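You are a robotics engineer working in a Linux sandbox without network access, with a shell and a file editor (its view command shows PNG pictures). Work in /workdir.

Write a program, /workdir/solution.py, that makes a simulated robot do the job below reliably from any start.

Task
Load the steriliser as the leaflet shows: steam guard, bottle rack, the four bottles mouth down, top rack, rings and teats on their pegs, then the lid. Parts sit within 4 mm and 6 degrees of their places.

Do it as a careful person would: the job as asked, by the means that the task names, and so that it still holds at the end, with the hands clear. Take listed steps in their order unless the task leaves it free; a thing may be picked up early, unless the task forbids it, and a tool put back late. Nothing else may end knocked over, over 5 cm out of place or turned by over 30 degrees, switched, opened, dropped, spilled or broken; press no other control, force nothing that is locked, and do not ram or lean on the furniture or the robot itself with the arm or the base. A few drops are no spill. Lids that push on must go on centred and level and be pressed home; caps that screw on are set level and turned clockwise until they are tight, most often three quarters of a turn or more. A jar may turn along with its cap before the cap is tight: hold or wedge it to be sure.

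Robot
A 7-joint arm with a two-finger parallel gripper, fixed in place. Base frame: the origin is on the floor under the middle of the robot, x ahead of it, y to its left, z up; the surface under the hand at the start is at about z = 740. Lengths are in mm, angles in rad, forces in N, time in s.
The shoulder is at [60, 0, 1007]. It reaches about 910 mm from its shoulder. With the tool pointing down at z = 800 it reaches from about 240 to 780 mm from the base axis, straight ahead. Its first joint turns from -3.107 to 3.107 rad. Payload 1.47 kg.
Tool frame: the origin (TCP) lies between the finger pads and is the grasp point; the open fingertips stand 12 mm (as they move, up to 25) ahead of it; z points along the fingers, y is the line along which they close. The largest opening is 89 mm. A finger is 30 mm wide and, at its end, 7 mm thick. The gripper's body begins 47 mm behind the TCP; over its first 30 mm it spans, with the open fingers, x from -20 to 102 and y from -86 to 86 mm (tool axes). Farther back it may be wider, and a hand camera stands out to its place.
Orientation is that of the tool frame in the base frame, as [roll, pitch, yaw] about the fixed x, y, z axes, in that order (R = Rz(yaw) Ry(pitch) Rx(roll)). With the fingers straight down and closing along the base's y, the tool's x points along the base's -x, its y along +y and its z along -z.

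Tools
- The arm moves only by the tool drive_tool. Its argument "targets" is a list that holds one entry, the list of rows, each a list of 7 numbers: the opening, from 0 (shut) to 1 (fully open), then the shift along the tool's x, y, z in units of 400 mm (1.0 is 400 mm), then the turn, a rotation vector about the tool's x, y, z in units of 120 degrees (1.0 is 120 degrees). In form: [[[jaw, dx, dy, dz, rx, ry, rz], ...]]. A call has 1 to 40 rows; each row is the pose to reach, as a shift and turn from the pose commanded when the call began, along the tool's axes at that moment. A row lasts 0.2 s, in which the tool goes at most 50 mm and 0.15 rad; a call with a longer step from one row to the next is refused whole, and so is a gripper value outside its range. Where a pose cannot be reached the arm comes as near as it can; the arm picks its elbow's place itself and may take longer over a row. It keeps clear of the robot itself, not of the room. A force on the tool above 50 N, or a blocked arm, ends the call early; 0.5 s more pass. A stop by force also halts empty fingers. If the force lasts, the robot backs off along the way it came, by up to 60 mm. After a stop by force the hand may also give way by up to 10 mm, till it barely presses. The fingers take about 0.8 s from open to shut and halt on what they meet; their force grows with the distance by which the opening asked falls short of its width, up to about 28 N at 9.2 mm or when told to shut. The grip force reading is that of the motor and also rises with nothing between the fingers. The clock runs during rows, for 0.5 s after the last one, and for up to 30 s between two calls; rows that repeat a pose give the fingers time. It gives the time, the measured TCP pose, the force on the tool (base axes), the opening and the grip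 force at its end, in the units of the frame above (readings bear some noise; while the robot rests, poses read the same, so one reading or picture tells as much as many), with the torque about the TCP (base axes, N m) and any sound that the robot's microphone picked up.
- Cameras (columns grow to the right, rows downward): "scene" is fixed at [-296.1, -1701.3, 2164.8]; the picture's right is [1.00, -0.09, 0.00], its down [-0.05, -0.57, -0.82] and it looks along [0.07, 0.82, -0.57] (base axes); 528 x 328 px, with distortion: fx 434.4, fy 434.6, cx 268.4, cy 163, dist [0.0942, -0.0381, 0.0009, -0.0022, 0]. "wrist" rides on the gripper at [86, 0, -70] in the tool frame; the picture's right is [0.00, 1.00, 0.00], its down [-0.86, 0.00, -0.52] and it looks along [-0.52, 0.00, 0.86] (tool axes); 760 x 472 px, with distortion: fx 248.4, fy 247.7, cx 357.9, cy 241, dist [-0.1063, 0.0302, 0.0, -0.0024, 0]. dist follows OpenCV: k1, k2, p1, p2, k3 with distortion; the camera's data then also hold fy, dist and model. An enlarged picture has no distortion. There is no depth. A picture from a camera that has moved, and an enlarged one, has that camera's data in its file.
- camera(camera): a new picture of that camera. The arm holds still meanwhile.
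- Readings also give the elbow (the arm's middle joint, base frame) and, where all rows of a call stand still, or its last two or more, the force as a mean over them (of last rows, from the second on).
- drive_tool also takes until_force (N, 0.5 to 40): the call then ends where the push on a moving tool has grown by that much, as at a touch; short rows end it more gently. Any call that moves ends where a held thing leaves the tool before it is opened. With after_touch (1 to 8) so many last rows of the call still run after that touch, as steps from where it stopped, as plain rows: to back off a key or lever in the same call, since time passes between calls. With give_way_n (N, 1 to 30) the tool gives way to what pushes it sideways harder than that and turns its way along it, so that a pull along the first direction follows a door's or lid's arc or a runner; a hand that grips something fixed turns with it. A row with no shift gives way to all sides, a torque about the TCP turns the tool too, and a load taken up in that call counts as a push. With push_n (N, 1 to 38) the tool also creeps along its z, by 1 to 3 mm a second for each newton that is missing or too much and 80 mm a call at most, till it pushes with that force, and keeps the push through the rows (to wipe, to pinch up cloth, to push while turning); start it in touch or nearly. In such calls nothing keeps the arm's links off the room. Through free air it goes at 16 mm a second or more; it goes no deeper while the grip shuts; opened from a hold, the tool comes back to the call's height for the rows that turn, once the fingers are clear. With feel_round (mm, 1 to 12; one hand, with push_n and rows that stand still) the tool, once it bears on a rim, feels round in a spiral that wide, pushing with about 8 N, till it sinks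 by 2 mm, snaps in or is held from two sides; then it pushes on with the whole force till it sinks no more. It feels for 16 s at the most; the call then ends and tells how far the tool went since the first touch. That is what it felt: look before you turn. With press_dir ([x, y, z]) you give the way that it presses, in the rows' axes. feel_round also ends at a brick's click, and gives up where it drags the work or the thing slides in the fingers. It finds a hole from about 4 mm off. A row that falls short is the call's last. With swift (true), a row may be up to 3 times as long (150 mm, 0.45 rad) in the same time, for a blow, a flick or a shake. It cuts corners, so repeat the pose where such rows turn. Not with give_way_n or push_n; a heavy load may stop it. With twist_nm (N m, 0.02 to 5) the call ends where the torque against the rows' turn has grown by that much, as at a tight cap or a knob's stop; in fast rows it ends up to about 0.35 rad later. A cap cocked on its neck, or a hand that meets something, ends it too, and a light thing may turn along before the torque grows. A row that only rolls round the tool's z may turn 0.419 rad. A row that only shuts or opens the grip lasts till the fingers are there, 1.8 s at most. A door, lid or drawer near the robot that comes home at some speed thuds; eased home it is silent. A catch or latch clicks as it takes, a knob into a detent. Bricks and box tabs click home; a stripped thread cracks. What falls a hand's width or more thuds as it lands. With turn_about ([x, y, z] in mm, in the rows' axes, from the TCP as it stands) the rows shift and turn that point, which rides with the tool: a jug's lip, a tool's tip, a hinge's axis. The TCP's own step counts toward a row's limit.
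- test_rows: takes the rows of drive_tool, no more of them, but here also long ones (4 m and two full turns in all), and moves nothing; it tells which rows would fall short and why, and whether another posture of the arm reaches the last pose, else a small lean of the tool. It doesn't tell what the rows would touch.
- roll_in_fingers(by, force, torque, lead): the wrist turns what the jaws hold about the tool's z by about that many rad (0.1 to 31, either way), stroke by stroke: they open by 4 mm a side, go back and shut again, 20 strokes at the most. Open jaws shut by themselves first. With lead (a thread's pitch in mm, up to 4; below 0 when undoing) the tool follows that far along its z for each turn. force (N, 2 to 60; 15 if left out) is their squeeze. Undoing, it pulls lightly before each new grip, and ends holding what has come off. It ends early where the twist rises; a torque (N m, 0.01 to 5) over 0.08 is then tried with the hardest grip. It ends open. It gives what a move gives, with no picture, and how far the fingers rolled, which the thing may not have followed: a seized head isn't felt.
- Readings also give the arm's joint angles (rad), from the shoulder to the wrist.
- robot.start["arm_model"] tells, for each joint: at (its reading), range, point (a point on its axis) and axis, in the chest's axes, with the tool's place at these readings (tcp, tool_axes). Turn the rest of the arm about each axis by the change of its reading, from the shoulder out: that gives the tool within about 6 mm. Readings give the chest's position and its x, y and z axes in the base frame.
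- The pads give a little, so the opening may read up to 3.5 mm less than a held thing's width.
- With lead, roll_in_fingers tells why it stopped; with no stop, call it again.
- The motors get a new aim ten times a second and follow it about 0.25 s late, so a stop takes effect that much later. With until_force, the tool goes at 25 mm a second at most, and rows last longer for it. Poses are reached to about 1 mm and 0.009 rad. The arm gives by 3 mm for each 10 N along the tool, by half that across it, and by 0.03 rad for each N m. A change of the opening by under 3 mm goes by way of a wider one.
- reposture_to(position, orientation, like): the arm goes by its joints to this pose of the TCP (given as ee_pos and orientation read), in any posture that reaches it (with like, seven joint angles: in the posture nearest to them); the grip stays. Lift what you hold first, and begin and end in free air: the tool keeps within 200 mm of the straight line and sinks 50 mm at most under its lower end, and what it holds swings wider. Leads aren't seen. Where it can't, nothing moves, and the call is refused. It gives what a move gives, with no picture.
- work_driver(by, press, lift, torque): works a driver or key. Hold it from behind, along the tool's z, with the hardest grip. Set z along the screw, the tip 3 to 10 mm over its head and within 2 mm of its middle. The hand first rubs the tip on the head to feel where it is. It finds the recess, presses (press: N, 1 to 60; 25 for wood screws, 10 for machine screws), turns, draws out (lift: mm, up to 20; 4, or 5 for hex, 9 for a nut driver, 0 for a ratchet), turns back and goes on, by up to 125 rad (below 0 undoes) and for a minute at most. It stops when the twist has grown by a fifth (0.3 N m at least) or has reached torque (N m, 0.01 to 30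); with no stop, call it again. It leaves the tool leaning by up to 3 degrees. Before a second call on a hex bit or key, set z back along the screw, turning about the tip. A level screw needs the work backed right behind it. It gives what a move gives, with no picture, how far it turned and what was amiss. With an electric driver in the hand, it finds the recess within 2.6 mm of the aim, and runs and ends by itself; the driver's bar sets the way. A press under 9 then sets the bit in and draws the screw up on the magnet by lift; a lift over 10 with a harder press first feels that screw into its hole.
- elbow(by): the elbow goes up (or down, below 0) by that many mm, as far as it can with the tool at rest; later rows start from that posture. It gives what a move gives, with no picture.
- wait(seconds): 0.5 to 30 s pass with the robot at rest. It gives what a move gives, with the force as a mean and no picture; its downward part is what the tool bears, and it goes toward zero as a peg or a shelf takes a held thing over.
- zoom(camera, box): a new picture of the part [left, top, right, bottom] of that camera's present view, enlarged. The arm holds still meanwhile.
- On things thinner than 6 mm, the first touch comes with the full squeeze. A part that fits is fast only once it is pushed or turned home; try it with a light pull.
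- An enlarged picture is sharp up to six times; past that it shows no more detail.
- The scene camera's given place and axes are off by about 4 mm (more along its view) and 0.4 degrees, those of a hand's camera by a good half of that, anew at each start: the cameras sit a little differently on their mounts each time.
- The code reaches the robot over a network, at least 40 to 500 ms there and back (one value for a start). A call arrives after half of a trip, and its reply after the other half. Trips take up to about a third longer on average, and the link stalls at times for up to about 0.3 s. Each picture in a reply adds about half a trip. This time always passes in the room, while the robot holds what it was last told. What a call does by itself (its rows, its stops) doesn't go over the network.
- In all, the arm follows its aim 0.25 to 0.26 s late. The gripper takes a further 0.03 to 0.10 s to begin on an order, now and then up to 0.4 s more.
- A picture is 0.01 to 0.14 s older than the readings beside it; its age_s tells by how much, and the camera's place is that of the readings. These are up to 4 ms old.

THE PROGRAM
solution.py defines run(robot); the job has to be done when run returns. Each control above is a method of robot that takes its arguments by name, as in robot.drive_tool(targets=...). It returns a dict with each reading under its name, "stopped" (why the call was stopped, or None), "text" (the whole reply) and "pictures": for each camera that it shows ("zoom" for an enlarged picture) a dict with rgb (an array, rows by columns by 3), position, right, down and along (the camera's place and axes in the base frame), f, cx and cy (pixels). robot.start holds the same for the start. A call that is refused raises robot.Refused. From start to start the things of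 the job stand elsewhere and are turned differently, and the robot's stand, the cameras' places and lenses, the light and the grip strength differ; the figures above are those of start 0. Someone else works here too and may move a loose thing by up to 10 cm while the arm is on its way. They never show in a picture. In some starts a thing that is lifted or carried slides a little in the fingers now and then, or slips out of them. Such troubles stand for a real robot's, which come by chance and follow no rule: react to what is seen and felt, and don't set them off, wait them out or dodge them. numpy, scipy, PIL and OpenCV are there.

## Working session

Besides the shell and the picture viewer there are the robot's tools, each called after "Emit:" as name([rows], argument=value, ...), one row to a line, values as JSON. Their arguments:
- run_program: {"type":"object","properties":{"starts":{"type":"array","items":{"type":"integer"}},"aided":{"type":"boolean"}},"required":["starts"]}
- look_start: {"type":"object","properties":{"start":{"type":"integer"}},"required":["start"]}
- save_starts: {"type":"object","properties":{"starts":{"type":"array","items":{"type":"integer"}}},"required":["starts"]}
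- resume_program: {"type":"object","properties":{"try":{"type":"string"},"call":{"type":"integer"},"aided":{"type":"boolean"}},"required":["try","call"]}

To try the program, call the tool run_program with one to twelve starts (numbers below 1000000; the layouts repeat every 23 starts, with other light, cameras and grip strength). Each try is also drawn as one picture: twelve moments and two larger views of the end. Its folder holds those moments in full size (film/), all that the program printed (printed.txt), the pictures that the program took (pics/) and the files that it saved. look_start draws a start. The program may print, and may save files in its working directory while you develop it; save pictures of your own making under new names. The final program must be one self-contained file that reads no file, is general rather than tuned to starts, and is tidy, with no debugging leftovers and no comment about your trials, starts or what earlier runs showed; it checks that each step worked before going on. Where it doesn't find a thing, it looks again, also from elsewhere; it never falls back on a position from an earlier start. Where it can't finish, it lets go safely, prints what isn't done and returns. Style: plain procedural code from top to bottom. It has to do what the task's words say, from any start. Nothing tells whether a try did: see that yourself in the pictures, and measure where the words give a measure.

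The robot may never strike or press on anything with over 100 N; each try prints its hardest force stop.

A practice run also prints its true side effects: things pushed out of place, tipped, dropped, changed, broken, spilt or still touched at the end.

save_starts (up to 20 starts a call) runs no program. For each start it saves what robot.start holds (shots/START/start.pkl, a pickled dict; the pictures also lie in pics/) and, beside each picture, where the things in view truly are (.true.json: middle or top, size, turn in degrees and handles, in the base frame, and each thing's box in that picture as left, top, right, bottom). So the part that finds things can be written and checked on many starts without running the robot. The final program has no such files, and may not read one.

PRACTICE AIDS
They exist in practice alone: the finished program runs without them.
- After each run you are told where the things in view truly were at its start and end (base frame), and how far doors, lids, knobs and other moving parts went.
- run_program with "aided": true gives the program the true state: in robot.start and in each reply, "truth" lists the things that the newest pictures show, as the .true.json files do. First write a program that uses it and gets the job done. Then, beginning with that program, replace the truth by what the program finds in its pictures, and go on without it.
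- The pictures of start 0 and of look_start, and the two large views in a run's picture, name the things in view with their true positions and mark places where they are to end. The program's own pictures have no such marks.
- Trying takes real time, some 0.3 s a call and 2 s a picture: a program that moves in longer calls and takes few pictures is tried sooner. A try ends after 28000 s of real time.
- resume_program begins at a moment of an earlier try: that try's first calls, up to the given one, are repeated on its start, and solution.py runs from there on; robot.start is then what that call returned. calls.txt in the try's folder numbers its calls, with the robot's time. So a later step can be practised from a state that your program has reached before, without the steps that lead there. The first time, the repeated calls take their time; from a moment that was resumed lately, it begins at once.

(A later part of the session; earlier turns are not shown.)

```bash
cd /workdir && sed -n 1020,1512p solution.py
```

```text
        if kind == 'leaflet' and not facing:
            continue
        if kind == 'draining tray' and not facing:
            pose = pose @ turn(z=180)
        if kind not in FURNITURE and all(gap(pose, other['pose']) > 550 for other in furniture):
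            continue
        pose, quality = measure_standing(job, pictures, {'kind': kind, 'pose': pose}, 10)
        score += quality - 0.3 * sum(gap(pose, place) < 15 for place in job['doubted'])
        if score > (1 if kind in LYING else 0.7):
            post = post_shows(job, pictures, pose) if kind == 'rack' else 0
            found.append((score + 2 * post, {'kind': kind, 'pose': pose, 'seat': None}))
    return found


def find(job, pictures, kind):
    """Add the things of a kind that are not yet known, as far as the pictures show them."""
    missing = len(SEATS[kind][1]) if kind in SEATS else 1
    missing -= sum(thing['kind'] in postures(kind) for thing in job['things'])
    if not missing:
        return
    count = missing + 3 + len(job['doubted'])
    found = sightings(job, pictures, kind, count)
    if kind in TIPPED and job['rounds'] > 1:
        found += sightings(job, pictures, 'lying ' + kind, count + 2)
    trays = [thing for thing in job['things'] if thing['kind'] in TRAYS]
    room = box_points((-190, 20, 2), (190, 140, 2), 20) if kind == 'leaflet' else circle(5, 5)
    for _, thing in sorted(found, key=lambda choice: -choice[0]):
        taken = sunk(relief(job, trays if kind in LOOSE else ()), carry(thing['pose'], room)) > 0
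        if missing and not taken:
            job['things'].append(thing)
            missing -= 1


def look_from(job, direction, out, z, lean):
    """A wide picture from high up, with the hand this far out in this direction."""
    keep_posture(job)
    travel(job, station(job, direction, out, z, lean))
    return take_picture(job)


def balance_colours(job, pictures):
    """Take the colour cast from the draining tray, which is too dark to be overexposed."""
    spots = carry(one(job, 'draining tray')['pose'], box_points((-140, -110, 4), (140, 40, 4), 20))
    colours = np.vstack([read(picture['rgb'] * picture['clear'][..., None],
                              project(job, picture, spots)[None])[0] for picture in pictures])
    colours = colours[colours.min(1) > 15]
    if len(colours):
        job['cast'] = np.median(colours / colours[:, 1:2], axis=0) / TRAY_TINT


def move_thing(job, thing, pose):
    """Note where a thing is. One look counts only in part against the base's calibrated place."""
    if thing['kind'] == 'base':
        if job['calibrated'] and gap(pose, thing['pose']) < 3:
            pose = blend(thing['pose'], pose, 0.25)
        for other in job['things']:
            if other['seat'] is not None:
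                other['pose'] = pose @ inv(thing['pose']) @ other['pose']
    thing['pose'] = pose


def forget(job, thing):
    job['things'] = [other for other in job['things'] if other is not thing]


def loose(job, *kinds):
    return [thing for thing in job['things'] if thing['kind'] in kinds and thing['seat'] is None]


def restore(job, thing):
    """Take a piece of furniture back on the list, at its new place if it was found elsewhere."""
    found = one(job, thing['kind'])
    job['things'].append(thing)
    if found:
        forget(job, found)
        turned = wrap(yaw_of(found['pose']) - yaw_of(thing['pose']))
        quarters = wrap(turned, 90) - turned if thing['kind'] == 'base' else 0
        move_thing(job, thing, found['pose'] @ turn(z=quarters))


def review(job, pictures, kinds):
    """Keep the things of these kinds that still show where they were, and find the others."""
    for kind in kinds:
        gone = []
        for thing in loose(job, *postures(kind)):
            pose, quality = measure_standing(job, pictures, thing, 8)
            if quality > 0.5:
                move_thing(job, thing, pose)
            else:
                gone.append(thing)
                forget(job, thing)
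        find(job, pictures, kind)
        if gone and kind in FURNITURE:
            restore(job, gone[0])


def take_stock(job):
    """Look over the whole counter, from other places each time, and note where everything is."""
    job['rounds'] += 1
    swing = wrap(13 * (job['rounds'] - 1), 32)
    pictures = [look_from(job, direction + swing, 330, 1150, 33)
                for direction in (-45, -10, 25, 60, 90)]
    review(job, pictures, FURNITURE[:3])
    if not one(job, 'base'):
        return
    if one(job, 'draining tray') and not job['calibrated']:
        balance_colours(job, pictures)
    directions = [bearing(job, thing['pose'])[0] for thing in job['things']
                  if thing['kind'] in FURNITURE[:3]]
    for direction in sorted([*directions, min(directions) - 18], reverse=True):
        pictures.append(look_from(job, direction - abs(swing) / 2, 620, 1130, 30))
    if not job['calibrated']:
        review(job, pictures, ('leaflet', *LOOSE[:4]))
        job['calibrated'] = calibrate(job)
    review(job, pictures, (*TRAYS, 'leaflet', *LOOSE))
    job['survey'] = pictures


def calibrate(job):
    """Find how the camera truly sits on the hand by looking at the base from several sides."""
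    base, pictures = one(job, 'base'), []
    top, direction = carry(base['pose'], (0, 0, 50)), bearing(job, base['pose'])[0]
    heights, hand = cv2.dilate(relief(job), disc(25)), hand_points(WIDEST)
    sides = (0, 31, 380), (75, 20, 270), (-75, 20, 270), (0, 0, 250), (0, 45, 280)
    for swing, lean, nearest in sides:
        for back in range(nearest, 420, 30):
            pose = aimed(top, direction + swing, lean, back)
            if sunk(heights, carry(pose, hand)) < -10 and arm_is_free(job, heights, pose):
                keep_posture(job)
                travel(job, pose)
                pictures.append(picture_of(job, base))
                break
    if len(pictures) < 2:
        return False
    pose, quality, skew = fit(job, pictures, 'base', base['pose'], (5, 5, 1, 0, 0, 3), 10,
                              skew_spread=(4, 4, 5, 0.5, 0.5, 0.5))
    if quality > 0.6:
        base['pose'], job['skew'] = pose, skew
    return quality > 0.6


# ---------------------------------------------------------------- handling the parts


def still_there(job, thing, reach):
    """Look at a loose part again and note exactly where it is; False if it is gone.

    A part that fell may rest tilted on a tray's rim, so a poor level fit is tried with a tilt.
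    """
    kind, picture = thing['kind'], picture_of(job, thing)
    spin = reach / 2 if kind in SQUARE else 0
    freedom = (2, 0, 4, reach) if kind in LYING else (1, 0, 0, spin)
    pose, quality, _ = fit(job, [picture], kind, thing['pose'], (reach, reach, *freedom), reach)
    if quality < 0.6 and kind not in LYING and standing_low(thing['pose']):
        tilted, better, _ = fit(job, [picture], kind, pose, (reach, reach, 4, 6, 6, spin), 8)
        if better > max(quality + 0.2, 0.6):
            pose, quality = tilted, better
    if quality > 0.45:
        move_thing(job, thing, pose)
    return quality > 0.45


def holding(job):
    """Whether something keeps the shut fingers apart."""
    return job['reading']['opening'] > 3


def measure_held(job):
    """See how the part sits in the fingers, where it may have slid; False if it is not there."""
    thing, kind = job['held'], job['held']['kind']
    thing['pose'] = tool_pose(job) @ job['grip']
    picture, best = take_picture(job, skin(thing)), 0.4
    spread = (4, 4, 4, 5, 5, 3) if kind in SQUARE else (4, 1, 4, 1, 6, 0)
    expected = picture['tool'] @ job['grip']
    for slide in (0, 5, 10, 15):
        pose, quality, _ = fit(job, [picture], kind, shift(z=-slide) @ expected, spread, 6,
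                               pivot=job['way']['lowest'] + 8)
        if quality > best:
            job['grip'], best = inv(picture['tool']) @ pose, quality + 0.04
        if best > 0.95:
            break
    return holding(job)


def let_go(job):
    """Open the fingers a little and draw them up clear of the part."""
    thing, way = job['held'], job['way']
    thing['pose'], job['held'] = tool_pose(job) @ job['grip'], None
    set_jaw(job, max(way['width'], job['reading']['opening']) + 9)
    withdraw(job, HEIGHT[thing['kind']] - way['lowest'] + 15)


def reach_round(job, thing, way):
    """Bring the open fingers down round a standing part, looking at it again at each stage."""
    hold = inv(thing['pose']) @ way['pose']
    over = shift(z=HEIGHT[thing['kind']] - way['lowest'] + 8)
    hover = shift(z=40) @ over @ way['pose']
    job['jaw'] = way['opening'] if rise_to_open(job, hover) else WIDEST
    if travel(job, hover) or not still_there(job, thing, 10):
        return False
    job['jaw'] = way['opening']
    if follow(job, [over @ thing['pose'] @ hold], 20) or not still_there(job, thing, 6):
        return False
    settle(job, over @ thing['pose'] @ hold)
    if follow(job, [thing['pose'] @ hold], 4, until_force=4) or not still_there(job, thing, 4):
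        return False
    settle(job, thing['pose'] @ hold)
    return True


def take(job, thing, way):
    """Grip a standing part in this way and lift it; False if that fails."""
    if not reach_round(job, thing, way):
        job['failed'].append(way['pose'])
        withdraw(job, HEIGHT[thing['kind']] - way['lowest'] + 15)
        return False
    set_jaw(job, 0)
    rest(job)
    job.update(held=thing, way=way, origin=thing['pose'],
               grip=inv(tool_pose(job)) @ thing['pose'])
    job['grip'][1, 3] = 0
    if abs(job['reading']['opening'] - way['width']) > 4:
        let_go(job)
        return False
    depth = sunk(relief(job), carry(thing['pose'], load_points(thing['kind'])))
    lifted = shift(z=max(25, depth + 12)) @ tool_pose(job)
    if not follow(job, [lifted], 10) and measure_held(job):
        return True
    stand_at(job, job['origin'])
    return False


def stance_at(job, place):
    """The best tool pose that sets the held part at a place, or None."""
    kind, maps = job['held']['kind'], maps_round(job, job['held'], place)
    return seat_stance(job, maps, kind, place, inv(job['grip']), job['way']['width'])[1]


def height_over(job, place):
    """How far the held part is above a place."""
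    return (tool_pose(job) @ job['grip'])[2, 3] - place[2, 3]


def lower(job, place, beyond=3.0):
    """Let the held part down by feel until it bears, to `beyond` under this place at most."""
    goal = place @ inv(job['grip'])
    touch = height_over(job, place) > 16 and follow(job, [shift(z=8) @ goal], 4, until_force=4)
    if not touch:
        follow(job, [shift(z=-beyond) @ goal], 1.5, until_force=4)
    return height_over(job, place)


def feel_in(job):
    """Let the held part feel its way off a rim and down."""
    down = -tool_pose(job)[2, :3]
    job['reading'] = job['robot'].drive_tool(targets=[[[0.0] * 7] * 2], push_n=8, feel_round=3,
                                             press_dir=down.tolist())
    rest(job)


def find_stack(job, kind):
    """Look at the part of the steriliser that guides this kind; False if it is not in its place."""
    base = one(job, 'base')
    guide = one(job, 'top rack') if SEATS[kind][0] == 'top rack' else base
    picture, spread = picture_of(job, guide), (8, 8, 0.3, 0, 0, 4)
    fits = [fit(job, [picture], guide['kind'], guide['pose'], spread, reach) for reach in (2, 8)]
    pose, quality, _ = max(fits, key=lambda result: result[1])
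    if quality < 0.4:
        return False
    if guide is not base and gap(pose, guide['pose']) > 4:
        move_thing(job, base, pose @ inv(guide['pose']) @ base['pose'])
    move_thing(job, guide, pose)
    return True


def lookout(job, kind, goal):
    """A pose near a seat from which the camera sees past the held part to the steriliser."""
    above, heading = shift(z=SEATS[kind][2] + 30) @ goal, turn(z=yaw_of(goal))
    asides = []
    if kind in SQUARE:
        asides = carry(heading, [(-40, 170, 0), (-40, -170, 0), (-110, 0, 0)])
    if SEATS[kind][0] == 'top rack':
        inward = (one(job, 'top rack')['pose'] - goal @ job['grip'])[:3, 3] * [1, 1, 0]
        asides = [inward + carry(heading, (-65, 0, 0))]
    views = [raised(job, shift(*aside) @ above) for aside in asides]
    views = [view for view in views if arm_is_free(job, relief(job), view) and steady(job, view)]
    return min(views, key=lambda view: gap(view, tool_pose(job)), default=above)


def put(job, thing, seat):
    """Carry the held part to its seat and set it in; False if it does not get there."""
    kind = thing['kind']
    bearer, entry = one(job, SEATS[kind][0]), SEATS[kind][2]
    for _ in range(3):
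        place = bearer['pose'] @ seat
        goal = stance_at(job, place)
        if goal is None:
            return False
        place = inv(bearer['pose']) @ goal @ job['grip']
        if kind != 'lid' and (travel(job, lookout(job, kind, goal)) or not find_stack(job, kind)):
            return False
        place = bearer['pose'] @ place
        if travel(job, shift(z=entry + 12) @ place @ inv(job['grip'])) or not measure_held(job):
            return False
        goal = shift(z=entry + 4) @ place @ inv(job['grip'])
        follow(job, [goal], 10)
        settle(job, goal, job['grip'][:3, 3], 0.4)
        height = lower(job, place, 0 if bearer['kind'] == 'top rack' else 3)
        if 2 < height < 26 and holding(job) and kind in ('guard', *SQUARE):
            feel_in(job)
        if not holding(job):
            return False
        if height_over(job, place) < 2:
            return True
        follow(job, [shift(z=entry + 12 - height_over(job, place)) @ tool_pose(job)], 10)
        if not measure_held(job):
            return False
    return False


def set_down(job, place):
    """Carry the held part to a place and lower it; False if it does not come to stand there."""
    goal = stance_at(job, place)
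    goal = place @ inv(job['grip']) if goal is None else goal
    return not travel(job, raised(job, goal)) and lower(job, goal @ job['grip']) < 15


def stand_at(job, place):
    """Stand the part at a place, else at a free one, else on what lies below it, and let go."""
    done = not holding(job) or set_down(job, place)
    done = done or not holding(job) or set_down(job, free_places(job, job['held'], place)[0])
    if not done and holding(job):
        part = tool_pose(job) @ job['grip']
        lower(job, shift(z=TABLE - part[2, 3]) @ part)
    let_go(job)


def view_over(job, thing, lean, back):
    """A pose in reach from which the camera looks at a thing's top; else the present pose."""
    top, present = carry(thing['pose'], (0, 0, HEIGHT[thing['kind']])), tool_pose(job)
    headings = [yaw_of(present), *(bearing(job, thing['pose'])[0] + np.array([0, 45, -45]))]
    views = (raised(job, aimed(top, heading, lean, back)) for heading in headings)
    return next((view for view in views if arm_is_free(job, relief(job), view)), present)


def check_seat(job, thing, seat):
    """Whether a part that was let go sits in its seat; None if it does not show near there."""
    kind, place = thing['kind'], one(job, SEATS[thing['kind']][0])['pose'] @ seat
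    middle, spin = (0, 0, HEIGHT[kind] / 2), 2 if kind in SQUARE else 0
    level = shift(*thing['pose'][:2, 3], place[2, 3]) @ turn(z=yaw_of(thing['pose']))
    thing['pose'], verdict = level, None
    for lean, back in ((31, 200), (31, 160)) if kind == 'guard' else ((10, 200), (31, 240)):
        travel(job, view_over(job, thing, lean, back))
        picture = picture_of(job, thing)
        upright, quality, _ = fit(job, [picture], kind, level, (4, 4, 0, 0, 0, spin), 6)
        tilted, better, _ = fit(job, [picture], kind, level, (4, 4, 4, 4, 4, spin), 8)
        if max(quality, better) > 0.35:
            thing['pose'] = tilted if better > quality + 0.3 else upright
            miss = inv(place) @ thing['pose']
            askew = max(tilt_of(miss), abs(wrap(yaw_of(miss), 90)) if spin else 0)
            verdict = norm(carry(miss, middle) - middle) < 3.5 and askew < 4
        if verdict:
            break
    return verdict


def choose_pick(job, things, place):
    """One of these parts and the way to take it to a place, a sure grip first; else two Nones."""
    choice = None, None
    for thing in things:
        way = plan_pick(job, thing, place)
        if way and way['cost'] < LAST_RESORT:
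            return thing, way
        if way:
            choice = thing, way
    return choice


def load(job, kind, seat):
    """Bring one part of a kind to this seat; False if the counter needs another look."""
    things = loose(job, kind)
    for _ in range(4):
        place = one(job, SEATS[kind][0])['pose'] @ seat
        there = [thing for thing in things if gap(thing['pose'], place) < 20]
        seated = check_seat(job, there[0], seat) if there else False
        if seated:
            there[0]['seat'] = seat
            return True
        if seated is None:
            return False
        thing, way = choose_pick(job, there or things, place)
        keep_posture(job)
        if thing is None or not take(job, thing, way):
            return False
        things = [thing]
        if way['cost'] >= LAST_RESORT:
            stand_at(job, free_places(job, thing, job['origin'])[0])
        elif put(job, thing, seat):
            let_go(job)
        else:
            stand_at(job, job['origin'])
            if gap(thing['pose'], place) >= 20:
                return False
    return False


def look_closely(job, thing, kind):
    """See from close by whether a part stands or lies; if it does not show, doubt that place."""
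    travel(job, view_over(job, thing, 31, 200 + HEIGHT[kind] / 2))
    picture = take_picture(job, carry(thing['pose'], circle(HEIGHT[kind] + 20, 0)))
    count = len(job['things'])
    forget(job, thing)
    find(job, [picture], kind)
    if len(job['things']) < count:
        job['doubted'].append(thing['pose'])
        find(job, job['survey'], kind)


def set_upright(job, thing, kind):
    """Take a part that lies on its side, turn the hand in the air, and stand it at a free place."""
    way = plan_righting(job, thing, kind)
    keep_posture(job)
    if not way or not take(job, thing, way):
        return
    straighten_arm(job)
    arrived = not travel(job, shift(z=180) @ way['goal']) and measure_held(job)
    thing['kind'], job['grip'] = kind, job['grip'] @ inv(way['upright'])
    place = way['goal'] @ inv(way['upright'] @ way['hold'])
    if arrived and lower(job, place) < 15:
        let_go(job)
    else:
        stand_at(job, place)
    withdraw(job, 100)


def recover(job, kind):
    """Find out anew where everything is, and stand up a part of this kind that has tipped over."""
    take_stock(job)
    if kind in TIPPED:
        for thing in loose(job, *postures(kind)):
            if standing_low(thing['pose']):
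                look_closely(job, thing, kind)
        if loose(job, 'lying ' + kind):
            set_upright(job, loose(job, 'lying ' + kind)[0], kind)
            take_stock(job)


def all_known(job):
    return len(job['things']) == len(FURNITURE) + sum(len(seats) for _, seats, _ in SEATS.values())


def load_all(job):
    """Find everything and load it in order, as far as that goes."""
    straighten_arm(job)
    for _ in range(3):
        take_stock(job)
        if all_known(job) and job['calibrated']:
            break
    if not job['calibrated']:
        return
    for kind, (_, seats, _) in SEATS.items():
        for seat in seats:
            for _ in range(5):
                if load(job, kind, seat):
                    break
                recover(job, kind)
            else:
                return


def run(robot):
    start = robot.start
    chest = shift(*start['chest position'])
    chest[:3, :3] = np.array(start['chest axes']).T
    job = {'robot': robot, 'reading': start, 'arm': start['arm_model'], 'chest': chest,
           'shoulder': carry(chest, start['arm_model']['point'][0]), 'jaw': WIDEST,
           'held': None, 'way': None, 'grip': None, 'origin': None, 'things': [], 'rounds': 0,
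           'survey': [], 'doubted': [], 'failed': [],
           'skew': np.eye(4), 'cast': np.ones(3), 'calibrated': False}
    job['mount'] = inv(tool_pose(job)) @ view_of(start['pictures']['wrist'])
    job['mounts'] = [job['mount']]
    try:
        load_all(job)
    except robot.Refused as refusal:
        print('The robot refused a move:', refusal)
        if job['held']:
            stand_at(job, job['origin'])
        withdraw(job)
    travel(job, station(job, bearing(job, tool_pose(job))[0], 380, 1150, 20))
    for kind, (_, seats, _) in SEATS.items():
        loaded = sum(thing['kind'] == kind and thing['seat'] is not None for thing in job['things'])
        if loaded < len(seats):
            print(f'Not done: {kind} ({loaded} of {len(seats)} loaded)')
```

```bash
cd /workdir && ls runs | tail -20; ls dev; d=$(ls -d runs/*051* | head -1); echo $d; ls $d
```

```text
050_start201
050_start202
050_start203
050_start204
050_start205
050_start206
050_start207
050_start213
051_start214
051_start215
051_start216
051_start217
051_start218
051_start219
051_start220
051_start221
051_start222
051_start223
051_start224
051_start225
acc.py
at.py
bias.py
brief.sh
cal0.py
col.py
data.py
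dbg.py
dim2.py
dims.py
ed.py
endacc.py
events.py
fs.py
fs2.py
he0.npy
idx.py
j4.py
kin.py
lib0.py
lib1.py
lid1.py
lid145.py
lid2.py
ly1.py
ly2.py
ly3.py
margin.py
mont.py
moves.py
np1.py
ortho.py
ov.py
p2.py
plan2.py
plan3.py
plan4.py
plantest.py
proof.py
qual.py
regress.py
rv.py
sheet.py
sing.py
sing2.py
slides.py
sv.pkl
sv.py
t1.py
t2.py
t3.py
t4.py
t5.py
t6.py
t7.py
t8.py
t9.py
tsurvey.py
tt.py
vis.py
wb.py
when.py
yaw.py
runs/051_start214
calls.txt
film
film.png
pics
printed.txt
solution.py
```

```bash
cd /workdir && head -30 runs/051_start214/calls.txt; cat runs/051_start214/printed.txt | head; echo; sed -n 1,60p dev/slides.py; echo ----; sed -n 1,60p dev/events.py; ls runs/051_start214/pics | head; ls runs/051_start214/pics | wc -l
```

```text
1 1.2 s drive_tool
2 5.0 s reposture_to
3 6.8 s drive_tool
4 7.8 s wait
5 7.9 s zoom
6 9.6 s drive_tool
7 10.7 s wait
8 10.7 s zoom
9 12.7 s drive_tool
10 13.8 s wait
11 13.9 s zoom
12 15.6 s drive_tool
13 16.7 s wait
14 17.8 s wait
15 17.8 s zoom
16 19.5 s drive_tool
17 20.5 s wait
18 20.6 s zoom
19 24.4 s drive_tool
20 25.4 s wait
21 25.5 s zoom
22 26.3 s drive_tool
23 28.0 s reposture_to
24 31.2 s drive_tool
25 32.3 s wait
26 33.3 s wait
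27 33.4 s zoom
28 36.6 s drive_tool
29 37.6 s wait
30 37.7 s zoom

from rv import *
for d in sys.argv[1:]:
    M=loadrun(d); s=d[4:]+':'; n=0; i=0
    while i<len(M):
        if M[i]['held'] and not M[i-1]['held']:
            n+=1; k=M[i]['held']; g=M[i]['grip']; j=i; out=[]
            while j<len(M) and M[j]['held']:
                c=carry(M[j]['tool']@g,(0,0,HEIGHT[k]/2)); T=[t for t in M[j]['truth'] or [] if NAMES.get(t['name'])==k]
                if T:
                    t=min(T,key=lambda t:np.linalg.norm(t['centre']-c)); e=np.array(t['centre'])-c
                    if np.linalg.norm(e)<45: out.append(e[2])
                j+=1
            if out and (min(out)<-2 or j-i<2): s+=' [%d %s %s%s]'%(n,k,' '.join('%.0f'%o for o in out),' LOST' if j-i<2 else '')
            i=j
        else: i+=1
    print(s)
----
from rv import *
def events(d):
    M=loadrun(d); last=[]; out=[]
    for i,m in enumerate(M):
        for t in m['truth'] or []:
            k=NAMES.get(t['name'],t['name']); c=np.array(t['centre'],float)
            if m['held']==k and np.linalg.norm(c-carry(m['tool']@m['grip'],(0,0,HEIGHT[k]/2)))<30:
                e=c-carry(m['tool']@m['grip'],(0,0,HEIGHT[k]/2))-[0,0,{'lid':-1.3,'ring':-1,'rack':1}.get(k,0)]
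                if np.linalg.norm(e)>2.5 or t['tilt']>3: out.append('p%d in hand %s %s tilt %s'%(i,k,carry(turn(z=-yaw_of(m['tool'])),e).round(1),t['tilt']))
                near=[u for u in last if u['k']==k and u['i']>=i-3 and np.linalg.norm(u['c']-c)<45]
                last=[u for u in last if not any(u is v for v in near)]
                continue
            cs=[u for u in last if u['k']==k and u['i']<i]
            same=[u for u in cs if np.linalg.norm(u['c']-c)<2.5]
            if same: same[0].update(c=c,i=i); continue
            if i>14 and m['tag']!='look_at' or i>14 and not (M[i-1]['held']==k):
                u=min(cs,key=lambda u:np.linalg.norm(u['c']-c),default=None)
                out.append('p%d new %s %s tilt %s nearest %s'%(i,k,c,t.get('tilt'),u and (u['c'],'p%d'%u['i'])))
                if u and np.linalg.norm(u['c']-c)<15: u.update(c=c,i=i); continue
            last.append(dict(k=k,c=c,i=i))
    return out
if __name__=='__main__':
    for d in sys.argv[1:]:
        print(d); print('\n'.join('  '+e for e in events(d)[:14]))
000_scene.json
000_scene.png
000_wrist.json
000_wrist.png
006_zoom.json
006_zoom.png
009_zoom.json
009_zoom.png
013_zoom.json
013_zoom.png
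284
```

```bash
cd /workdir && cat dev/proof.py; echo ----; cat dev/endacc.py; echo ----; cat build.sh; ls src
```

```text
# proof.py BATCH [start:guard,bottles ...] -> view/a.png: the check of the guard and the view of the four bottles
import sys,glob,os,cv2,numpy as np
over={a.split(':')[0]:list(map(int,a.split(':')[1].split(','))) for a in sys.argv[2:]}
ims=[]
for d in sorted(glob.glob('runs/'+sys.argv[1]+'_*')):
    F=sorted(glob.glob(d+'/pics/*_zoom.png'),key=lambda f:int(os.path.basename(f).split('_')[0])); s=d.split('start')[1]
    for i in over.get(s,(20,60)):
        im=cv2.resize(np.clip(cv2.imread(F[i])*1.2,0,255).astype(np.uint8),(300,186),interpolation=cv2.INTER_AREA); cv2.putText(im,'%s:%d'%(s,i),(4,18),0,0.6,(0,255,255),2); ims.append(im)
while len(ims)%6: ims.append(ims[0]*0)
cv2.imwrite('view/a.png',np.vstack([np.hstack(ims[i:i+6]) for i in range(0,len(ims),6)]))
----
# lines: start | base x y yaw | rack | top | lid | bottles | rings | teats
import sys,numpy as np
def R(a): a=np.radians(a); return np.array([[np.cos(a),-np.sin(a)],[np.sin(a),np.cos(a)]])
w=lambda a:(a+45)%90-45
def err(P,fr,s): return max(min(np.linalg.norm(p-fr[:2]-R(fr[2]+q)@s) for q in (0,90,180,270)) for p in P.reshape(-1,2))
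for l in sys.stdin:
    if not l.strip(): continue
    s,b,r,t,L,B,G,T=[np.array(x.split(),float) for x in l.split('|')]; n=np.linalg.norm
    print('%d rack %.1f/%d° top %.1f/%d° lid %.1f/%d° bottles %.1f rings %.1f teats %.1f   (from base: %.1f %.1f %.1f)'%(s[0],n(r[:2]-b[:2]),abs(w(r[2]-b[2])),n(t[:2]-r[:2]),abs(w(t[2]-r[2])),n(L[:2]-b[:2]),abs(w(L[2]-b[2])),err(B,r,[42,42]),err(G,t,[47,47]),err(T,t,[55,0]),err(B,b,[42,42]),err(G,b,[47,47]),err(T,b,[55,0])))
----
#!/bin/bash
# build.sh [dev]
cd /workdir; cat src/[a-h]_*.py > solution.py
[ "$1" = dev ] && cat src/t_dev.py >> solution.py
python -c "import ast;ast.parse(open('solution.py').read())"; wc -l solution.py
a_geo.py
b_move.py
c_see.py
d_find.py
e_survey.py
f_work.py
t_aided.py
t_dev.py
t_drop.py
t_drop_all.py
t_retake.py
t_sing.py
t_start.py
t_survey.py
t_tip.py
```

Emit:
run_program(starts=[226,227,228,229,230,231,232,233,234,235,236])

```text
start 226: the program ran to its end; ended at 781 s after 656 calls; force stops 0; side effects: none; picture: runs/052_start226/film.png
truly, at the start (base frame, mm): steriliser base middle [332.0, 360.0, 769.0], turned 65.0 degrees; steam guard middle [302.0, 631.0, 753.0], turned 33.0 degrees; bottle rack middle [128.0, 463.0, 817.0], turned -45.0 degrees; top rack middle [4.0, 588.0, 761.0], turned -45.0 degrees; steriliser lid middle [144.0, 709.0, 848.0], turned -45.0 degrees; washed bottle middle [214.0, 233.0, 796.0], turned 170.0 degrees; washed ring middle [433.0, 498.0, 750.0], turned -106.0 degrees; washed teat middle [444.0, 257.0, 762.0], turned -22.0 degrees; washed bottle middle [410.0, 70.0, 796.0], turned -108.0 degrees; washed ring middle [455.0, 8.0, 750.0], turned 34.0 degrees; washed teat middle [629.0, 311.0, 758.0], turned -15.0 degrees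; washed bottle middle [560.0, 388.0, 796.0], turned 109.0 degrees; washed ring middle [681.0, -7.0, 750.0], turned -75.0 degrees; washed teat middle [761.0, 65.0, 758.0], turned 165.0 degrees; washed bottle middle [512.0, 86.0, 800.0], turned 120.0 degrees; washed ring middle [455.0, 150.0, 754.0], turned -8.0 degrees
truly, at the end (base frame, mm): steriliser base middle [332.0, 360.0, 769.0], turned 65.0 degrees; bottle rack middle [332.0, 359.0, 863.0], turned -25.0 degrees; top rack middle [332.0, 359.0, 929.0], turned -115.0 degrees; steriliser lid middle [331.0, 361.0, 894.0], turned -25.0 degrees; washed bottle middle [352.0, 303.0, 851.0], turned -122.0 degrees; washed ring middle [354.0, 297.0, 926.0], turned 156.0 degrees; washed teat middle [282.0, 383.0, 934.0], turned 47.0 degrees; washed bottle middle [277.0, 339.0, 851.0], turned -61.0 degrees; washed ring middle [395.0, 381.0, 926.0], turned 98.0 degrees; washed teat middle [356.0, 408.0, 934.0], turned -53.0 degrees; washed bottle middle [388.0, 379.0, 851.0], turned 96.0 degrees; washed ring middle [270.0, 336.0, 926.0], turned 38.0 degrees; washed teat middle [382.0, 336.0, 934.0], turned -152.0 degrees; washed ring middle [310.0, 422.0, 926.0], turned 2.0 degrees; washed teat middle [309.0, 311.0, 934.0], turned -1.0 degrees

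start 227: the program ran to its end; ended at 904 s after 655 calls; force stops 0; side effects: none; picture: runs/052_start227/film.png
truly, at the start (base frame, mm): steriliser base middle [530.0, 215.0, 769.0], turned -89.0 degrees; steam guard middle [676.0, 174.0, 749.0], turned 3.0 degrees; bottle rack middle [408.0, 434.0, 817.0], turned -93.0 degrees; top rack middle [418.0, 609.0, 761.0], turned -93.0 degrees; steriliser lid middle [602.0, 586.0, 848.0], turned -93.0 degrees; washed bottle middle [421.0, -93.0, 800.0], turned 7.0 degrees; washed ring middle [659.0, -39.0, 750.0], turned -95.0 degrees; washed teat middle [394.0, 294.0, 758.0], turned -68.0 degrees; washed bottle middle [415.0, 19.0, 800.0], turned 148.0 degrees; washed ring middle [337.0, 198.0, 750.0], turned 153.0 degrees; washed bottle middle [591.0, -154.0, 800.0], turned -89.0 degrees; washed ring middle [560.0, -320.0, 750.0], turned 34.0 degrees; washed teat middle [320.0, -187.0, 758.0], turned 117.0 degrees; washed bottle middle [342.0, -67.0, 796.0], turned 103.0 degrees; washed ring middle [739.0, -137.0, 750.0], turned 19.0 degrees; washed teat middle [589.0, -71.0, 762.0], turned -151.0 degrees
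truly, at the end (base frame, mm): steriliser base middle [530.0, 215.0, 769.0], turned -89.0 degrees; bottle rack middle [529.0, 216.0, 863.0], turned -179.0 degrees; top rack middle [529.0, 216.0, 929.0], turned -179.0 degrees; steriliser lid middle [531.0, 217.0, 894.0], turned -179.0 degrees; washed bottle middle [488.0, 175.0, 851.0], turned 69.0 degrees; washed ring middle [577.0, 171.0, 926.0], turned -52.0 degrees; washed teat middle [529.0, 271.0, 934.0], turned 155.0 degrees; washed ring middle [576.0, 265.0, 926.0], turned 46.0 degrees; washed teat middle [530.0, 162.0, 934.0], turned -42.0 degrees; washed ring middle [481.0, 263.0, 926.0], turned 112.0 degrees; washed teat middle [583.0, 219.0, 934.0], turned -126.0 degrees; washed bottle middle [573.0, 174.0, 851.0], turned 73.0 degrees; washed ring middle [484.0, 169.0, 926.0], turned -10.0 degrees; washed teat middle [474.0, 216.0, 934.0], turned 37.0 degrees

start 228: the program ran to its end; ended at 857 s after 709 calls; force stops 0; side effects: none; picture: runs/052_start228/film.png
truly, at the start (base frame, mm): steriliser base middle [487.0, 158.0, 769.0], turned 89.0 degrees; steam guard middle [531.0, 349.0, 753.0], turned 73.0 degrees; bottle rack middle [359.0, 398.0, 817.0], turned -94.0 degrees; top rack middle [370.0, 574.0, 761.0], turned -94.0 degrees; steriliser lid middle [554.0, 549.0, 848.0], turned -94.0 degrees; washed bottle middle [322.0, 100.0, 796.0], turned -99.0 degrees; washed ring middle [651.0, 43.0, 750.0], turned 41.0 degrees; washed teat middle [474.0, -353.0, 758.0], turned -61.0 degrees; washed bottle middle [279.0, -82.0, 796.0], turned 10.0 degrees; washed ring middle [629.0, -318.0, 750.0], turned 34.0 degrees; washed teat middle [355.0, 232.0, 758.0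], turned 180.0 degrees; washed bottle middle [617.0, -99.0, 796.0], turned 49.0 degrees; washed ring middle [521.0, -200.0, 754.0], turned -41.0 degrees; washed bottle middle [651.0, -181.0, 796.0], turned 169.0 degrees; washed ring middle [409.0, -42.0, 754.0], turned 112.0 degrees; washed teat middle [451.0, -220.0, 762.0], turned -59.0 degrees
truly, at the end (base frame, mm): steriliser base middle [487.0, 158.0, 769.0], turned 89.0 degrees; bottle rack middle [486.0, 159.0, 863.0], turned 179.0 degrees; top rack middle [486.0, 159.0, 929.0], turned 180.0 degrees; steriliser lid middle [487.0, 158.0, 894.0], turned -91.0 degrees; washed bottle middle [526.0, 117.0, 851.0], turned -117.0 degrees; washed ring middle [439.0, 206.0, 926.0], turned 10.0 degrees; washed teat middle [485.0, 104.0, 934.0], turned -28.0 degrees; washed bottle middle [443.0, 119.0, 851.0], turned 75.0 degrees; washed ring middle [438.0, 113.0, 926.0], turned 28.0 degrees; washed teat middle [431.0, 159.0, 934.0], turned 108.0 degrees; washed ring middle [533.0, 112.0, 926.0], turned 102.0 degrees; washed teat middle [486.0, 214.0, 934.0], turned 117.0 degrees; washed ring middle [533.0, 205.0, 926.0], turned 142.0 degrees; washed teat middle [539.0, 160.0, 934.0], turned 48.0 degrees

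start 229: the program ran to its end; ended at 980 s after 709 calls; force stops 0; side effects: none; picture: runs/052_start229/film.png
truly, at the start (base frame, mm): steriliser base middle [450.0, 352.0, 769.0], turned -41.0 degrees; steam guard middle [405.0, 523.0, 753.0], turned 114.0 degrees; bottle rack middle [234.0, 428.0, 817.0], turned -45.0 degrees; top rack middle [110.0, 552.0, 761.0], turned -45.0 degrees; steriliser lid middle [250.0, 674.0, 848.0], turned -45.0 degrees; washed bottle middle [715.0, 324.0, 796.0], turned -71.0 degrees; washed ring middle [445.0, 105.0, 750.0], turned 79.0 degrees; washed teat middle [646.0, 70.0, 762.0], turned -100.0 degrees; washed bottle middle [555.0, 228.0, 800.0], turned 72.0 degrees; washed ring middle [701.0, 1.0, 754.0], turned 142.0 degrees; washed bottle middle [701.0, 166.0, 800.0], turned 111.0 degrees; washed ring middle [564.0, 470.0, 750.0], turned 152.0 degrees; washed bottle middle [876.0, 178.0, 796.0], turned -79.0 degrees; washed ring middle [503.0, 44.0, 750.0], turned 123.0 degrees; washed teat middle [568.0, -37.0, 758.0], turned 37.0 degrees; draining tray middle [651.0, 127.0, 772.0], turned -45.0 degrees
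truly, at the end (base frame, mm): steriliser base middle [450.0, 352.0, 769.0], turned -41.0 degrees; bottle rack middle [450.0, 353.0, 863.0], turned -41.0 degrees; top rack middle [451.0, 353.0, 929.0], turned -41.0 degrees; steriliser lid middle [450.0, 353.0, 894.0], turned -40.0 degrees; washed bottle middle [511.0, 357.0, 851.0], turned -88.0 degrees; washed ring middle [456.0, 287.0, 926.0], turned 50.0 degrees; washed teat middle [408.0, 389.0, 934.0], turned -57.0 degrees; washed bottle middle [392.0, 349.0, 851.0], turned 91.0 degrees; washed ring middle [517.0, 357.0, 926.0], turned -163.0 degrees; washed teat middle [415.0, 311.0, 934.0], turned 140.0 degrees; washed ring middle [446.0, 420.0, 926.0], turned 123.0 degrees; washed teat middle [492.0, 318.0, 934.0], turned -78.0 degrees; washed bottle middle [454.0, 294.0, 851.0], turned 0.0 degrees; washed ring middle [385.0, 348.0, 926.0], turned 94.0 degrees; washed teat middle [487.0, 394.0, 934.0], turned 14.0 degrees

start 230: the program ran to its end; ended at 1022 s after 662 calls; force stops 0; side effects: none; picture: runs/052_start230/film.png
truly, at the start (base frame, mm): steriliser base middle [518.0, 214.0, 769.0], turned -86.0 degrees; steam guard middle [618.0, 390.0, 753.0], turned -120.0 degrees; bottle rack middle [406.0, 453.0, 817.0], turned -95.0 degrees; top rack middle [422.0, 628.0, 761.0], turned -95.0 degrees; steriliser lid middle [605.0, 598.0, 848.0], turned -95.0 degrees; washed bottle middle [689.0, 119.0, 796.0], turned 105.0 degrees; washed ring middle [693.0, -35.0, 750.0], turned -51.0 degrees; washed teat middle [318.0, -83.0, 758.0], turned -100.0 degrees; washed bottle middle [510.0, -135.0, 800.0], turned 153.0 degrees; washed ring middle [347.0, 141.0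, 750.0], turned 79.0 degrees; washed teat middle [327.0, -142.0, 758.0], turned -65.0 degrees; washed bottle middle [472.0, -330.0, 796.0], turned 151.0 degrees; washed ring middle [687.0, -298.0, 750.0], turned 135.0 degrees; washed teat middle [722.0, -111.0, 758.0], turned 143.0 degrees; washed bottle middle [340.0, -1.0, 796.0], turned -113.0 degrees; washed ring middle [724.0, -202.0, 750.0], turned 128.0 degrees
truly, at the end (base frame, mm): steriliser base middle [518.0, 214.0, 769.0], turned -86.0 degrees; bottle rack middle [518.0, 214.0, 863.0], turned -176.0 degrees; top rack middle [518.0, 214.0, 929.0], turned -176.0 degrees; steriliser lid middle [516.0, 212.0, 894.0], turned -86.0 degrees; washed bottle middle [564.0, 176.0, 851.0], turned 65.0 degrees; washed ring middle [468.0, 258.0, 926.0], turned 7.0 degrees; washed teat middle [462.0, 211.0, 934.0], turned 37.0 degrees; washed ring middle [568.0, 171.0, 926.0], turned 35.0 degrees; washed teat middle [572.0, 218.0, 934.0], turned 54.0 degrees; washed bottle middle [473.0, 253.0, 851.0], turned -175.0 degrees; washed ring middle [474.0, 165.0, 926.0], turned 126.0 degrees; washed teat middle [522.0, 160.0, 934.0], turned 172.0 degrees; washed bottle middle [480.0, 169.0, 851.0], turned -66.0 degrees; washed ring middle [561.0, 264.0, 926.0], turned 118.0 degrees; washed teat middle [514.0, 270.0, 934.0], turned -38.0 degrees

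start 231: the program ran to its end; ended at 803 s after 666 calls; force stops 0; side effects: none; picture: runs/052_start231/film.png
truly, at the start (base frame, mm): steriliser base middle [660.0, 161.0, 769.0], turned 100.0 degrees; steam guard middle [608.0, 364.0, 753.0], turned 86.0 degrees; bottle rack middle [468.0, 387.0, 817.0], turned -90.0 degrees; top rack middle [468.0, 563.0, 761.0], turned -90.0 degrees; steriliser lid middle [653.0, 550.0, 848.0], turned -90.0 degrees; washed bottle middle [410.0, 101.0, 796.0], turned -25.0 degrees; washed ring middle [393.0, 189.0, 750.0], turned -35.0 degrees; washed teat middle [575.0, -121.0, 762.0], turned -22.0 degrees; washed bottle middle [385.0, -5.0, 796.0], turned -16.0 degrees; washed ring middle [482.0, -89.0, 754.0], turned -130.0 degrees; washed bottle middle [382.0, -274.0, 796.0], turned -63.0 degrees; washed ring middle [751.0, -64.0, 750.0], turned -67.0 degrees; washed teat middle [797.0, -268.0, 758.0], turned 83.0 degrees; washed bottle middle [601.0, -350.0, 796.0], turned 112.0 degrees; washed ring middle [484.0, -367.0, 750.0], turned -145.0 degrees; washed teat middle [571.0, -41.0, 762.0], turned 3.0 degrees
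truly, at the end (base frame, mm): steriliser base middle [660.0, 161.0, 769.0], turned 100.0 degrees; bottle rack middle [658.0, 162.0, 863.0], turned -80.0 degrees; top rack middle [659.0, 162.0, 929.0], turned -171.0 degrees; steriliser lid middle [661.0, 160.0, 894.0], turned -80.0 degrees; washed bottle middle [610.0, 197.0, 851.0], turned -39.0 degrees; washed ring middle [605.0, 201.0, 926.0], turned -14.0 degrees; washed teat middle [650.0, 216.0, 934.0], turned 11.0 degrees; washed bottle middle [625.0, 114.0, 851.0], turned 36.0 degrees; washed ring middle [619.0, 108.0, 926.0], turned -151.0 degrees; washed teat middle [712.0, 171.0, 934.0], turned 57.0 degrees; washed ring middle [698.0, 217.0, 926.0], turned -93.0 degrees; washed teat middle [604.0, 152.0, 934.0], turned 175.0 degrees; washed ring middle [713.0, 122.0, 926.0], turned -57.0 degrees; washed teat middle [668.0, 108.0, 934.0], turned 19.0 degrees

start 232: the program ran to its end; ended at 796 s after 666 calls; force stops 0; side effects: none; picture: runs/052_start232/film.png
truly, at the start (base frame, mm): steriliser base middle [544.0, 112.0, 769.0], turned -88.0 degrees; steam guard middle [657.0, 313.0, 753.0], turned -11.0 degrees; bottle rack middle [419.0, 333.0, 817.0], turned -89.0 degrees; top rack middle [417.0, 509.0, 761.0], turned -89.0 degrees; steriliser lid middle [603.0, 498.0, 848.0], turned -89.0 degrees; washed bottle middle [401.0, -61.0, 800.0], turned 170.0 degrees; washed ring middle [389.0, 154.0, 750.0], turned -129.0 degrees; washed bottle middle [495.0, -274.0, 800.0], turned -136.0 degrees; washed ring middle [497.0, -171.0, 754.0], turned 37.0 degrees; washed teat middle [315.0, -236.0, 758.0], turned -86.0 degrees; washed bottle middle [580.0, -209.0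, 800.0], turned -90.0 degrees; washed ring middle [711.0, -234.0, 750.0], turned -87.0 degrees; washed teat middle [673.0, -167.0, 758.0], turned 171.0 degrees; washed bottle middle [677.0, -22.0, 796.0], turned 5.0 degrees; washed ring middle [575.0, -401.0, 750.0], turned -104.0 degrees; washed teat middle [608.0, -29.0, 762.0], turned 56.0 degrees
truly, at the end (base frame, mm): steriliser base middle [544.0, 112.0, 769.0], turned -88.0 degrees; bottle rack middle [545.0, 111.0, 863.0], turned -88.0 degrees; top rack middle [545.0, 111.0, 929.0], turned -178.0 degrees; steriliser lid middle [543.0, 112.0, 894.0], turned -88.0 degrees; washed ring middle [594.0, 65.0, 926.0], turned -85.0 degrees; washed teat middle [491.0, 110.0, 934.0], turned 63.0 degrees; washed bottle middle [503.0, 151.0, 851.0], turned -116.0 degrees; washed ring middle [500.0, 63.0, 926.0], turned 20.0 degrees; washed teat middle [547.0, 55.0, 934.0], turned -43.0 degrees; washed bottle middle [505.0, 68.0, 851.0], turned -17.0 degrees; washed ring middle [589.0, 159.0, 926.0], turned -112.0 degrees; washed teat middle [602.0, 112.0, 934.0], turned -89.0 degrees; washed bottle middle [589.0, 71.0, 851.0], turned 6.0 degrees; washed ring middle [496.0, 156.0, 926.0], turned -30.0 degrees; washed teat middle [543.0, 166.0, 934.0], turned 172.0 degrees

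start 233: the program ran to its end; ended at 811 s after 694 calls; force stops 0; side effects: none; picture: runs/052_start233/film.png
truly, at the start (base frame, mm): steriliser base middle [309.0, 330.0, 769.0], turned 33.0 degrees; steam guard middle [297.0, 563.0, 753.0], turned 171.0 degrees; bottle rack middle [128.0, 463.0, 817.0], turned -45.0 degrees; top rack middle [4.0, 588.0, 761.0], turned -45.0 degrees; steriliser lid middle [144.0, 709.0, 848.0], turned -45.0 degrees; washed bottle middle [544.0, 194.0, 800.0], turned -82.0 degrees; washed ring middle [509.0, 413.0, 750.0], turned 131.0 degrees; washed teat middle [429.0, 481.0, 758.0], turned -140.0 degrees; washed bottle middle [355.0, 93.0, 796.0], turned 72.0 degrees; washed ring middle [610.0, 69.0, 754.0], turned -67.0 degrees; washed teat middle [753.0, 38.0, 758.0], turned -119.0 degrees; washed bottle middle [678.0, 328.0, 796.0], turned -50.0 degrees; washed ring middle [676.0, -68.0, 750.0], turned -111.0 degrees; washed teat middle [609.0, 169.0, 762.0], turned -46.0 degrees; washed bottle middle [789.0, 191.0, 796.0], turned 44.0 degrees; washed ring middle [431.0, 40.0, 750.0], turned 124.0 degrees
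truly, at the end (base frame, mm): steriliser base middle [309.0, 330.0, 769.0], turned 33.0 degrees; bottle rack middle [311.0, 330.0, 863.0], turned -57.0 degrees; top rack middle [311.0, 329.0, 929.0], turned -146.0 degrees; steriliser lid middle [310.0, 331.0, 894.0], turned -58.0 degrees; washed ring middle [245.0, 342.0, 926.0], turned 147.0 degrees; washed teat middle [356.0, 361.0, 934.0], turned -83.0 degrees; washed bottle middle [300.0, 271.0, 851.0], turned 129.0 degrees; washed ring middle [324.0, 395.0, 926.0], turned -51.0 degrees; washed teat middle [343.0, 284.0, 934.0], turned -85.0 degrees; washed bottle middle [369.0, 316.0, 851.0], turned -52.0 degrees; washed ring middle [299.0, 265.0, 926.0], turned -113.0 degrees; washed teat middle [281.0, 376.0, 934.0], turned -54.0 degrees; washed ring middle [376.0, 318.0, 926.0], turned 158.0 degrees; washed teat middle [264.0, 299.0, 934.0], turned 12.0 degrees

start 234: the program ran to its end; ended at 728 s after 616 calls; force stops 0; side effects: none; picture: runs/052_start234/film.png
truly, at the start (base frame, mm): steriliser base middle [451.0, 381.0, 769.0], turned -41.0 degrees; steam guard middle [276.0, 614.0, 753.0], turned -136.0 degrees; bottle rack middle [188.0, 479.0, 817.0], turned -45.0 degrees; top rack middle [62.0, 603.0, 761.0], turned -45.0 degrees; steriliser lid middle [201.0, 725.0, 848.0], turned -45.0 degrees; washed bottle middle [817.0, 306.0, 796.0], turned 88.0 degrees; washed ring middle [571.0, 209.0, 754.0], turned -40.0 degrees; washed bottle middle [648.0, 340.0, 796.0], turned -8.0 degrees; washed ring middle [540.0, 18.0, 750.0], turned -81.0 degrees; washed teat middle [358.0, 290.0, 758.0], turned 4.0 degrees; washed bottle middle [556.0, 478.0, 796.0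], turned -50.0 degrees; washed ring middle [369.0, 204.0, 750.0], turned -46.0 degrees; washed teat middle [528.0, 104.0, 762.0], turned -170.0 degrees; washed bottle middle [773.0, 6.0, 796.0], turned 45.0 degrees; washed ring middle [871.0, 125.0, 750.0], turned 33.0 degrees; rack tray middle [193.0, 610.0, 746.0], turned -45.0 degrees
truly, at the end (base frame, mm): steriliser base middle [451.0, 381.0, 769.0], turned -41.0 degrees; bottle rack middle [450.0, 382.0, 863.0], turned -41.0 degrees; top rack middle [450.0, 382.0, 929.0], turned -41.0 degrees; steriliser lid middle [451.0, 381.0, 894.0], turned -41.0 degrees; washed bottle middle [391.0, 379.0, 851.0], turned 95.0 degrees; washed ring middle [385.0, 378.0, 926.0], turned 14.0 degrees; washed teat middle [492.0, 346.0, 934.0], turned -40.0 degrees; washed bottle middle [455.0, 323.0, 851.0], turned 53.0 degrees; washed ring middle [455.0, 316.0, 926.0], turned -117.0 degrees; washed teat middle [409.0, 418.0, 934.0], turned 154.0 degrees; washed bottle middle [511.0, 386.0, 851.0], turned -49.0 degrees; washed ring middle [446.0, 448.0, 926.0], turned -34.0 degrees; washed teat middle [487.0, 423.0, 934.0], turned 147.0 degrees; washed ring middle [517.0, 386.0, 926.0], turned 32.0 degrees; washed teat middle [414.0, 340.0, 934.0], turned -50.0 degrees

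start 235: the program ran to its end; ended at 786 s after 694 calls; force stops 0; side effects: none; picture: runs/052_start235/film.png
truly, at the start (base frame, mm): steriliser base middle [614.0, 236.0, 769.0], turned 176.0 degrees; steam guard middle [639.0, 460.0, 753.0], turned 8.0 degrees; bottle rack middle [418.0, 437.0, 817.0], turned -90.0 degrees; top rack middle [418.0, 613.0, 761.0], turned -90.0 degrees; steriliser lid middle [603.0, 600.0, 848.0], turned -90.0 degrees; washed bottle middle [688.0, 88.0, 796.0], turned -83.0 degrees; washed ring middle [476.0, -81.0, 754.0], turned 64.0 degrees; washed teat middle [596.0, -65.0, 762.0], turned -6.0 degrees; washed bottle middle [407.0, -203.0, 800.0], turned -12.0 degrees; washed ring middle [331.0, -40.0, 750.0], turned 0.0 degrees; washed teat middle [528.0, -192.0, 762.0], turned 115.0 degrees; washed bottle middle [327.0, 39.0, 796.0], turned -164.0 degrees; washed ring middle [682.0, -64.0, 750.0], turned 4.0 degrees; washed teat middle [434.0, -1.0, 762.0], turned 106.0 degrees; washed bottle middle [673.0, -268.0, 796.0], turned -95.0 degrees; washed ring middle [728.0, -159.0, 750.0], turned 13.0 degrees
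truly, at the end (base frame, mm): steriliser base middle [614.0, 236.0, 769.0], turned 176.0 degrees; bottle rack middle [613.0, 237.0, 863.0], turned 176.0 degrees; top rack middle [613.0, 237.0, 929.0], turned 175.0 degrees; steriliser lid middle [615.0, 234.0, 894.0], turned -94.0 degrees; washed bottle middle [652.0, 193.0, 851.0], turned -92.0 degrees; washed ring middle [663.0, 279.0, 926.0], turned 36.0 degrees; washed teat middle [608.0, 184.0, 934.0], turned 74.0 degrees; washed bottle middle [574.0, 281.0, 851.0], turned 2.0 degrees; washed ring middle [563.0, 194.0, 926.0], turned -35.0 degrees; washed teat middle [668.0, 233.0, 934.0], turned -165.0 degrees; washed bottle middle [568.0, 199.0, 851.0], turned -126.0 degrees; washed ring middle [656.0, 186.0, 926.0], turned -37.0 degrees; washed teat middle [616.0, 292.0, 934.0], turned 120.0 degrees; washed ring middle [570.0, 287.0, 926.0], turned 63.0 degrees; washed teat middle [557.0, 241.0, 934.0], turned -142.0 degrees

start 236: the program ran to its end; ended at 891 s after 690 calls; force stops 0; side effects: none; picture: runs/052_start236/film.png
truly, at the start (base frame, mm): steriliser base middle [379.0, 450.0, 769.0], turned -131.0 degrees; steam guard middle [303.0, 676.0, 753.0], turned 133.0 degrees; bottle rack middle [128.0, 534.0, 817.0], turned -45.0 degrees; top rack middle [4.0, 658.0, 761.0], turned -45.0 degrees; steriliser lid middle [144.0, 780.0, 848.0], turned -45.0 degrees; washed bottle middle [563.0, 494.0, 796.0], turned 51.0 degrees; washed ring middle [652.0, 367.0, 750.0], turned 85.0 degrees; washed teat middle [164.0, 360.0, 758.0], turned 131.0 degrees; washed bottle middle [296.0, 306.0, 796.0], turned 122.0 degrees; washed ring middle [658.0, 163.0, 754.0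], turned -48.0 degrees; washed teat middle [419.0, 303.0, 762.0], turned -127.0 degrees; washed bottle middle [752.0, 145.0, 796.0], turned 166.0 degrees; washed ring middle [673.0, -6.0, 750.0], turned -65.0 degrees; washed teat middle [458.0, 264.0, 762.0], turned 174.0 degrees; washed bottle middle [800.0, 348.0, 796.0], turned 73.0 degrees; washed ring middle [541.0, 338.0, 754.0], turned -46.0 degrees
truly, at the end (base frame, mm): steriliser base middle [379.0, 450.0, 769.0], turned -131.0 degrees; bottle rack middle [379.0, 451.0, 863.0], turned -41.0 degrees; top rack middle [378.0, 451.0, 929.0], turned -131.0 degrees; steriliser lid middle [380.0, 451.0, 894.0], turned -41.0 degrees; washed bottle middle [438.0, 454.0, 851.0], turned 59.0 degrees; washed ring middle [313.0, 446.0, 926.0], turned 134.0 degrees; washed teat middle [414.0, 494.0, 934.0], turned -174.0 degrees; washed bottle middle [383.0, 391.0, 851.0], turned -176.0 degrees; washed ring middle [383.0, 385.0, 926.0], turned -11.0 degrees; washed teat middle [420.0, 415.0, 934.0], turned -42.0 degrees; washed bottle middle [319.0, 445.0, 851.0], turned -171.0 degrees; washed ring middle [445.0, 457.0, 926.0], turned 26.0 degrees; washed teat middle [337.0, 489.0, 934.0], turned -161.0 degrees; washed ring middle [373.0, 519.0, 926.0], turned 171.0 degrees; washed teat middle [342.0, 410.0, 934.0], turned 125.0 degrees
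```

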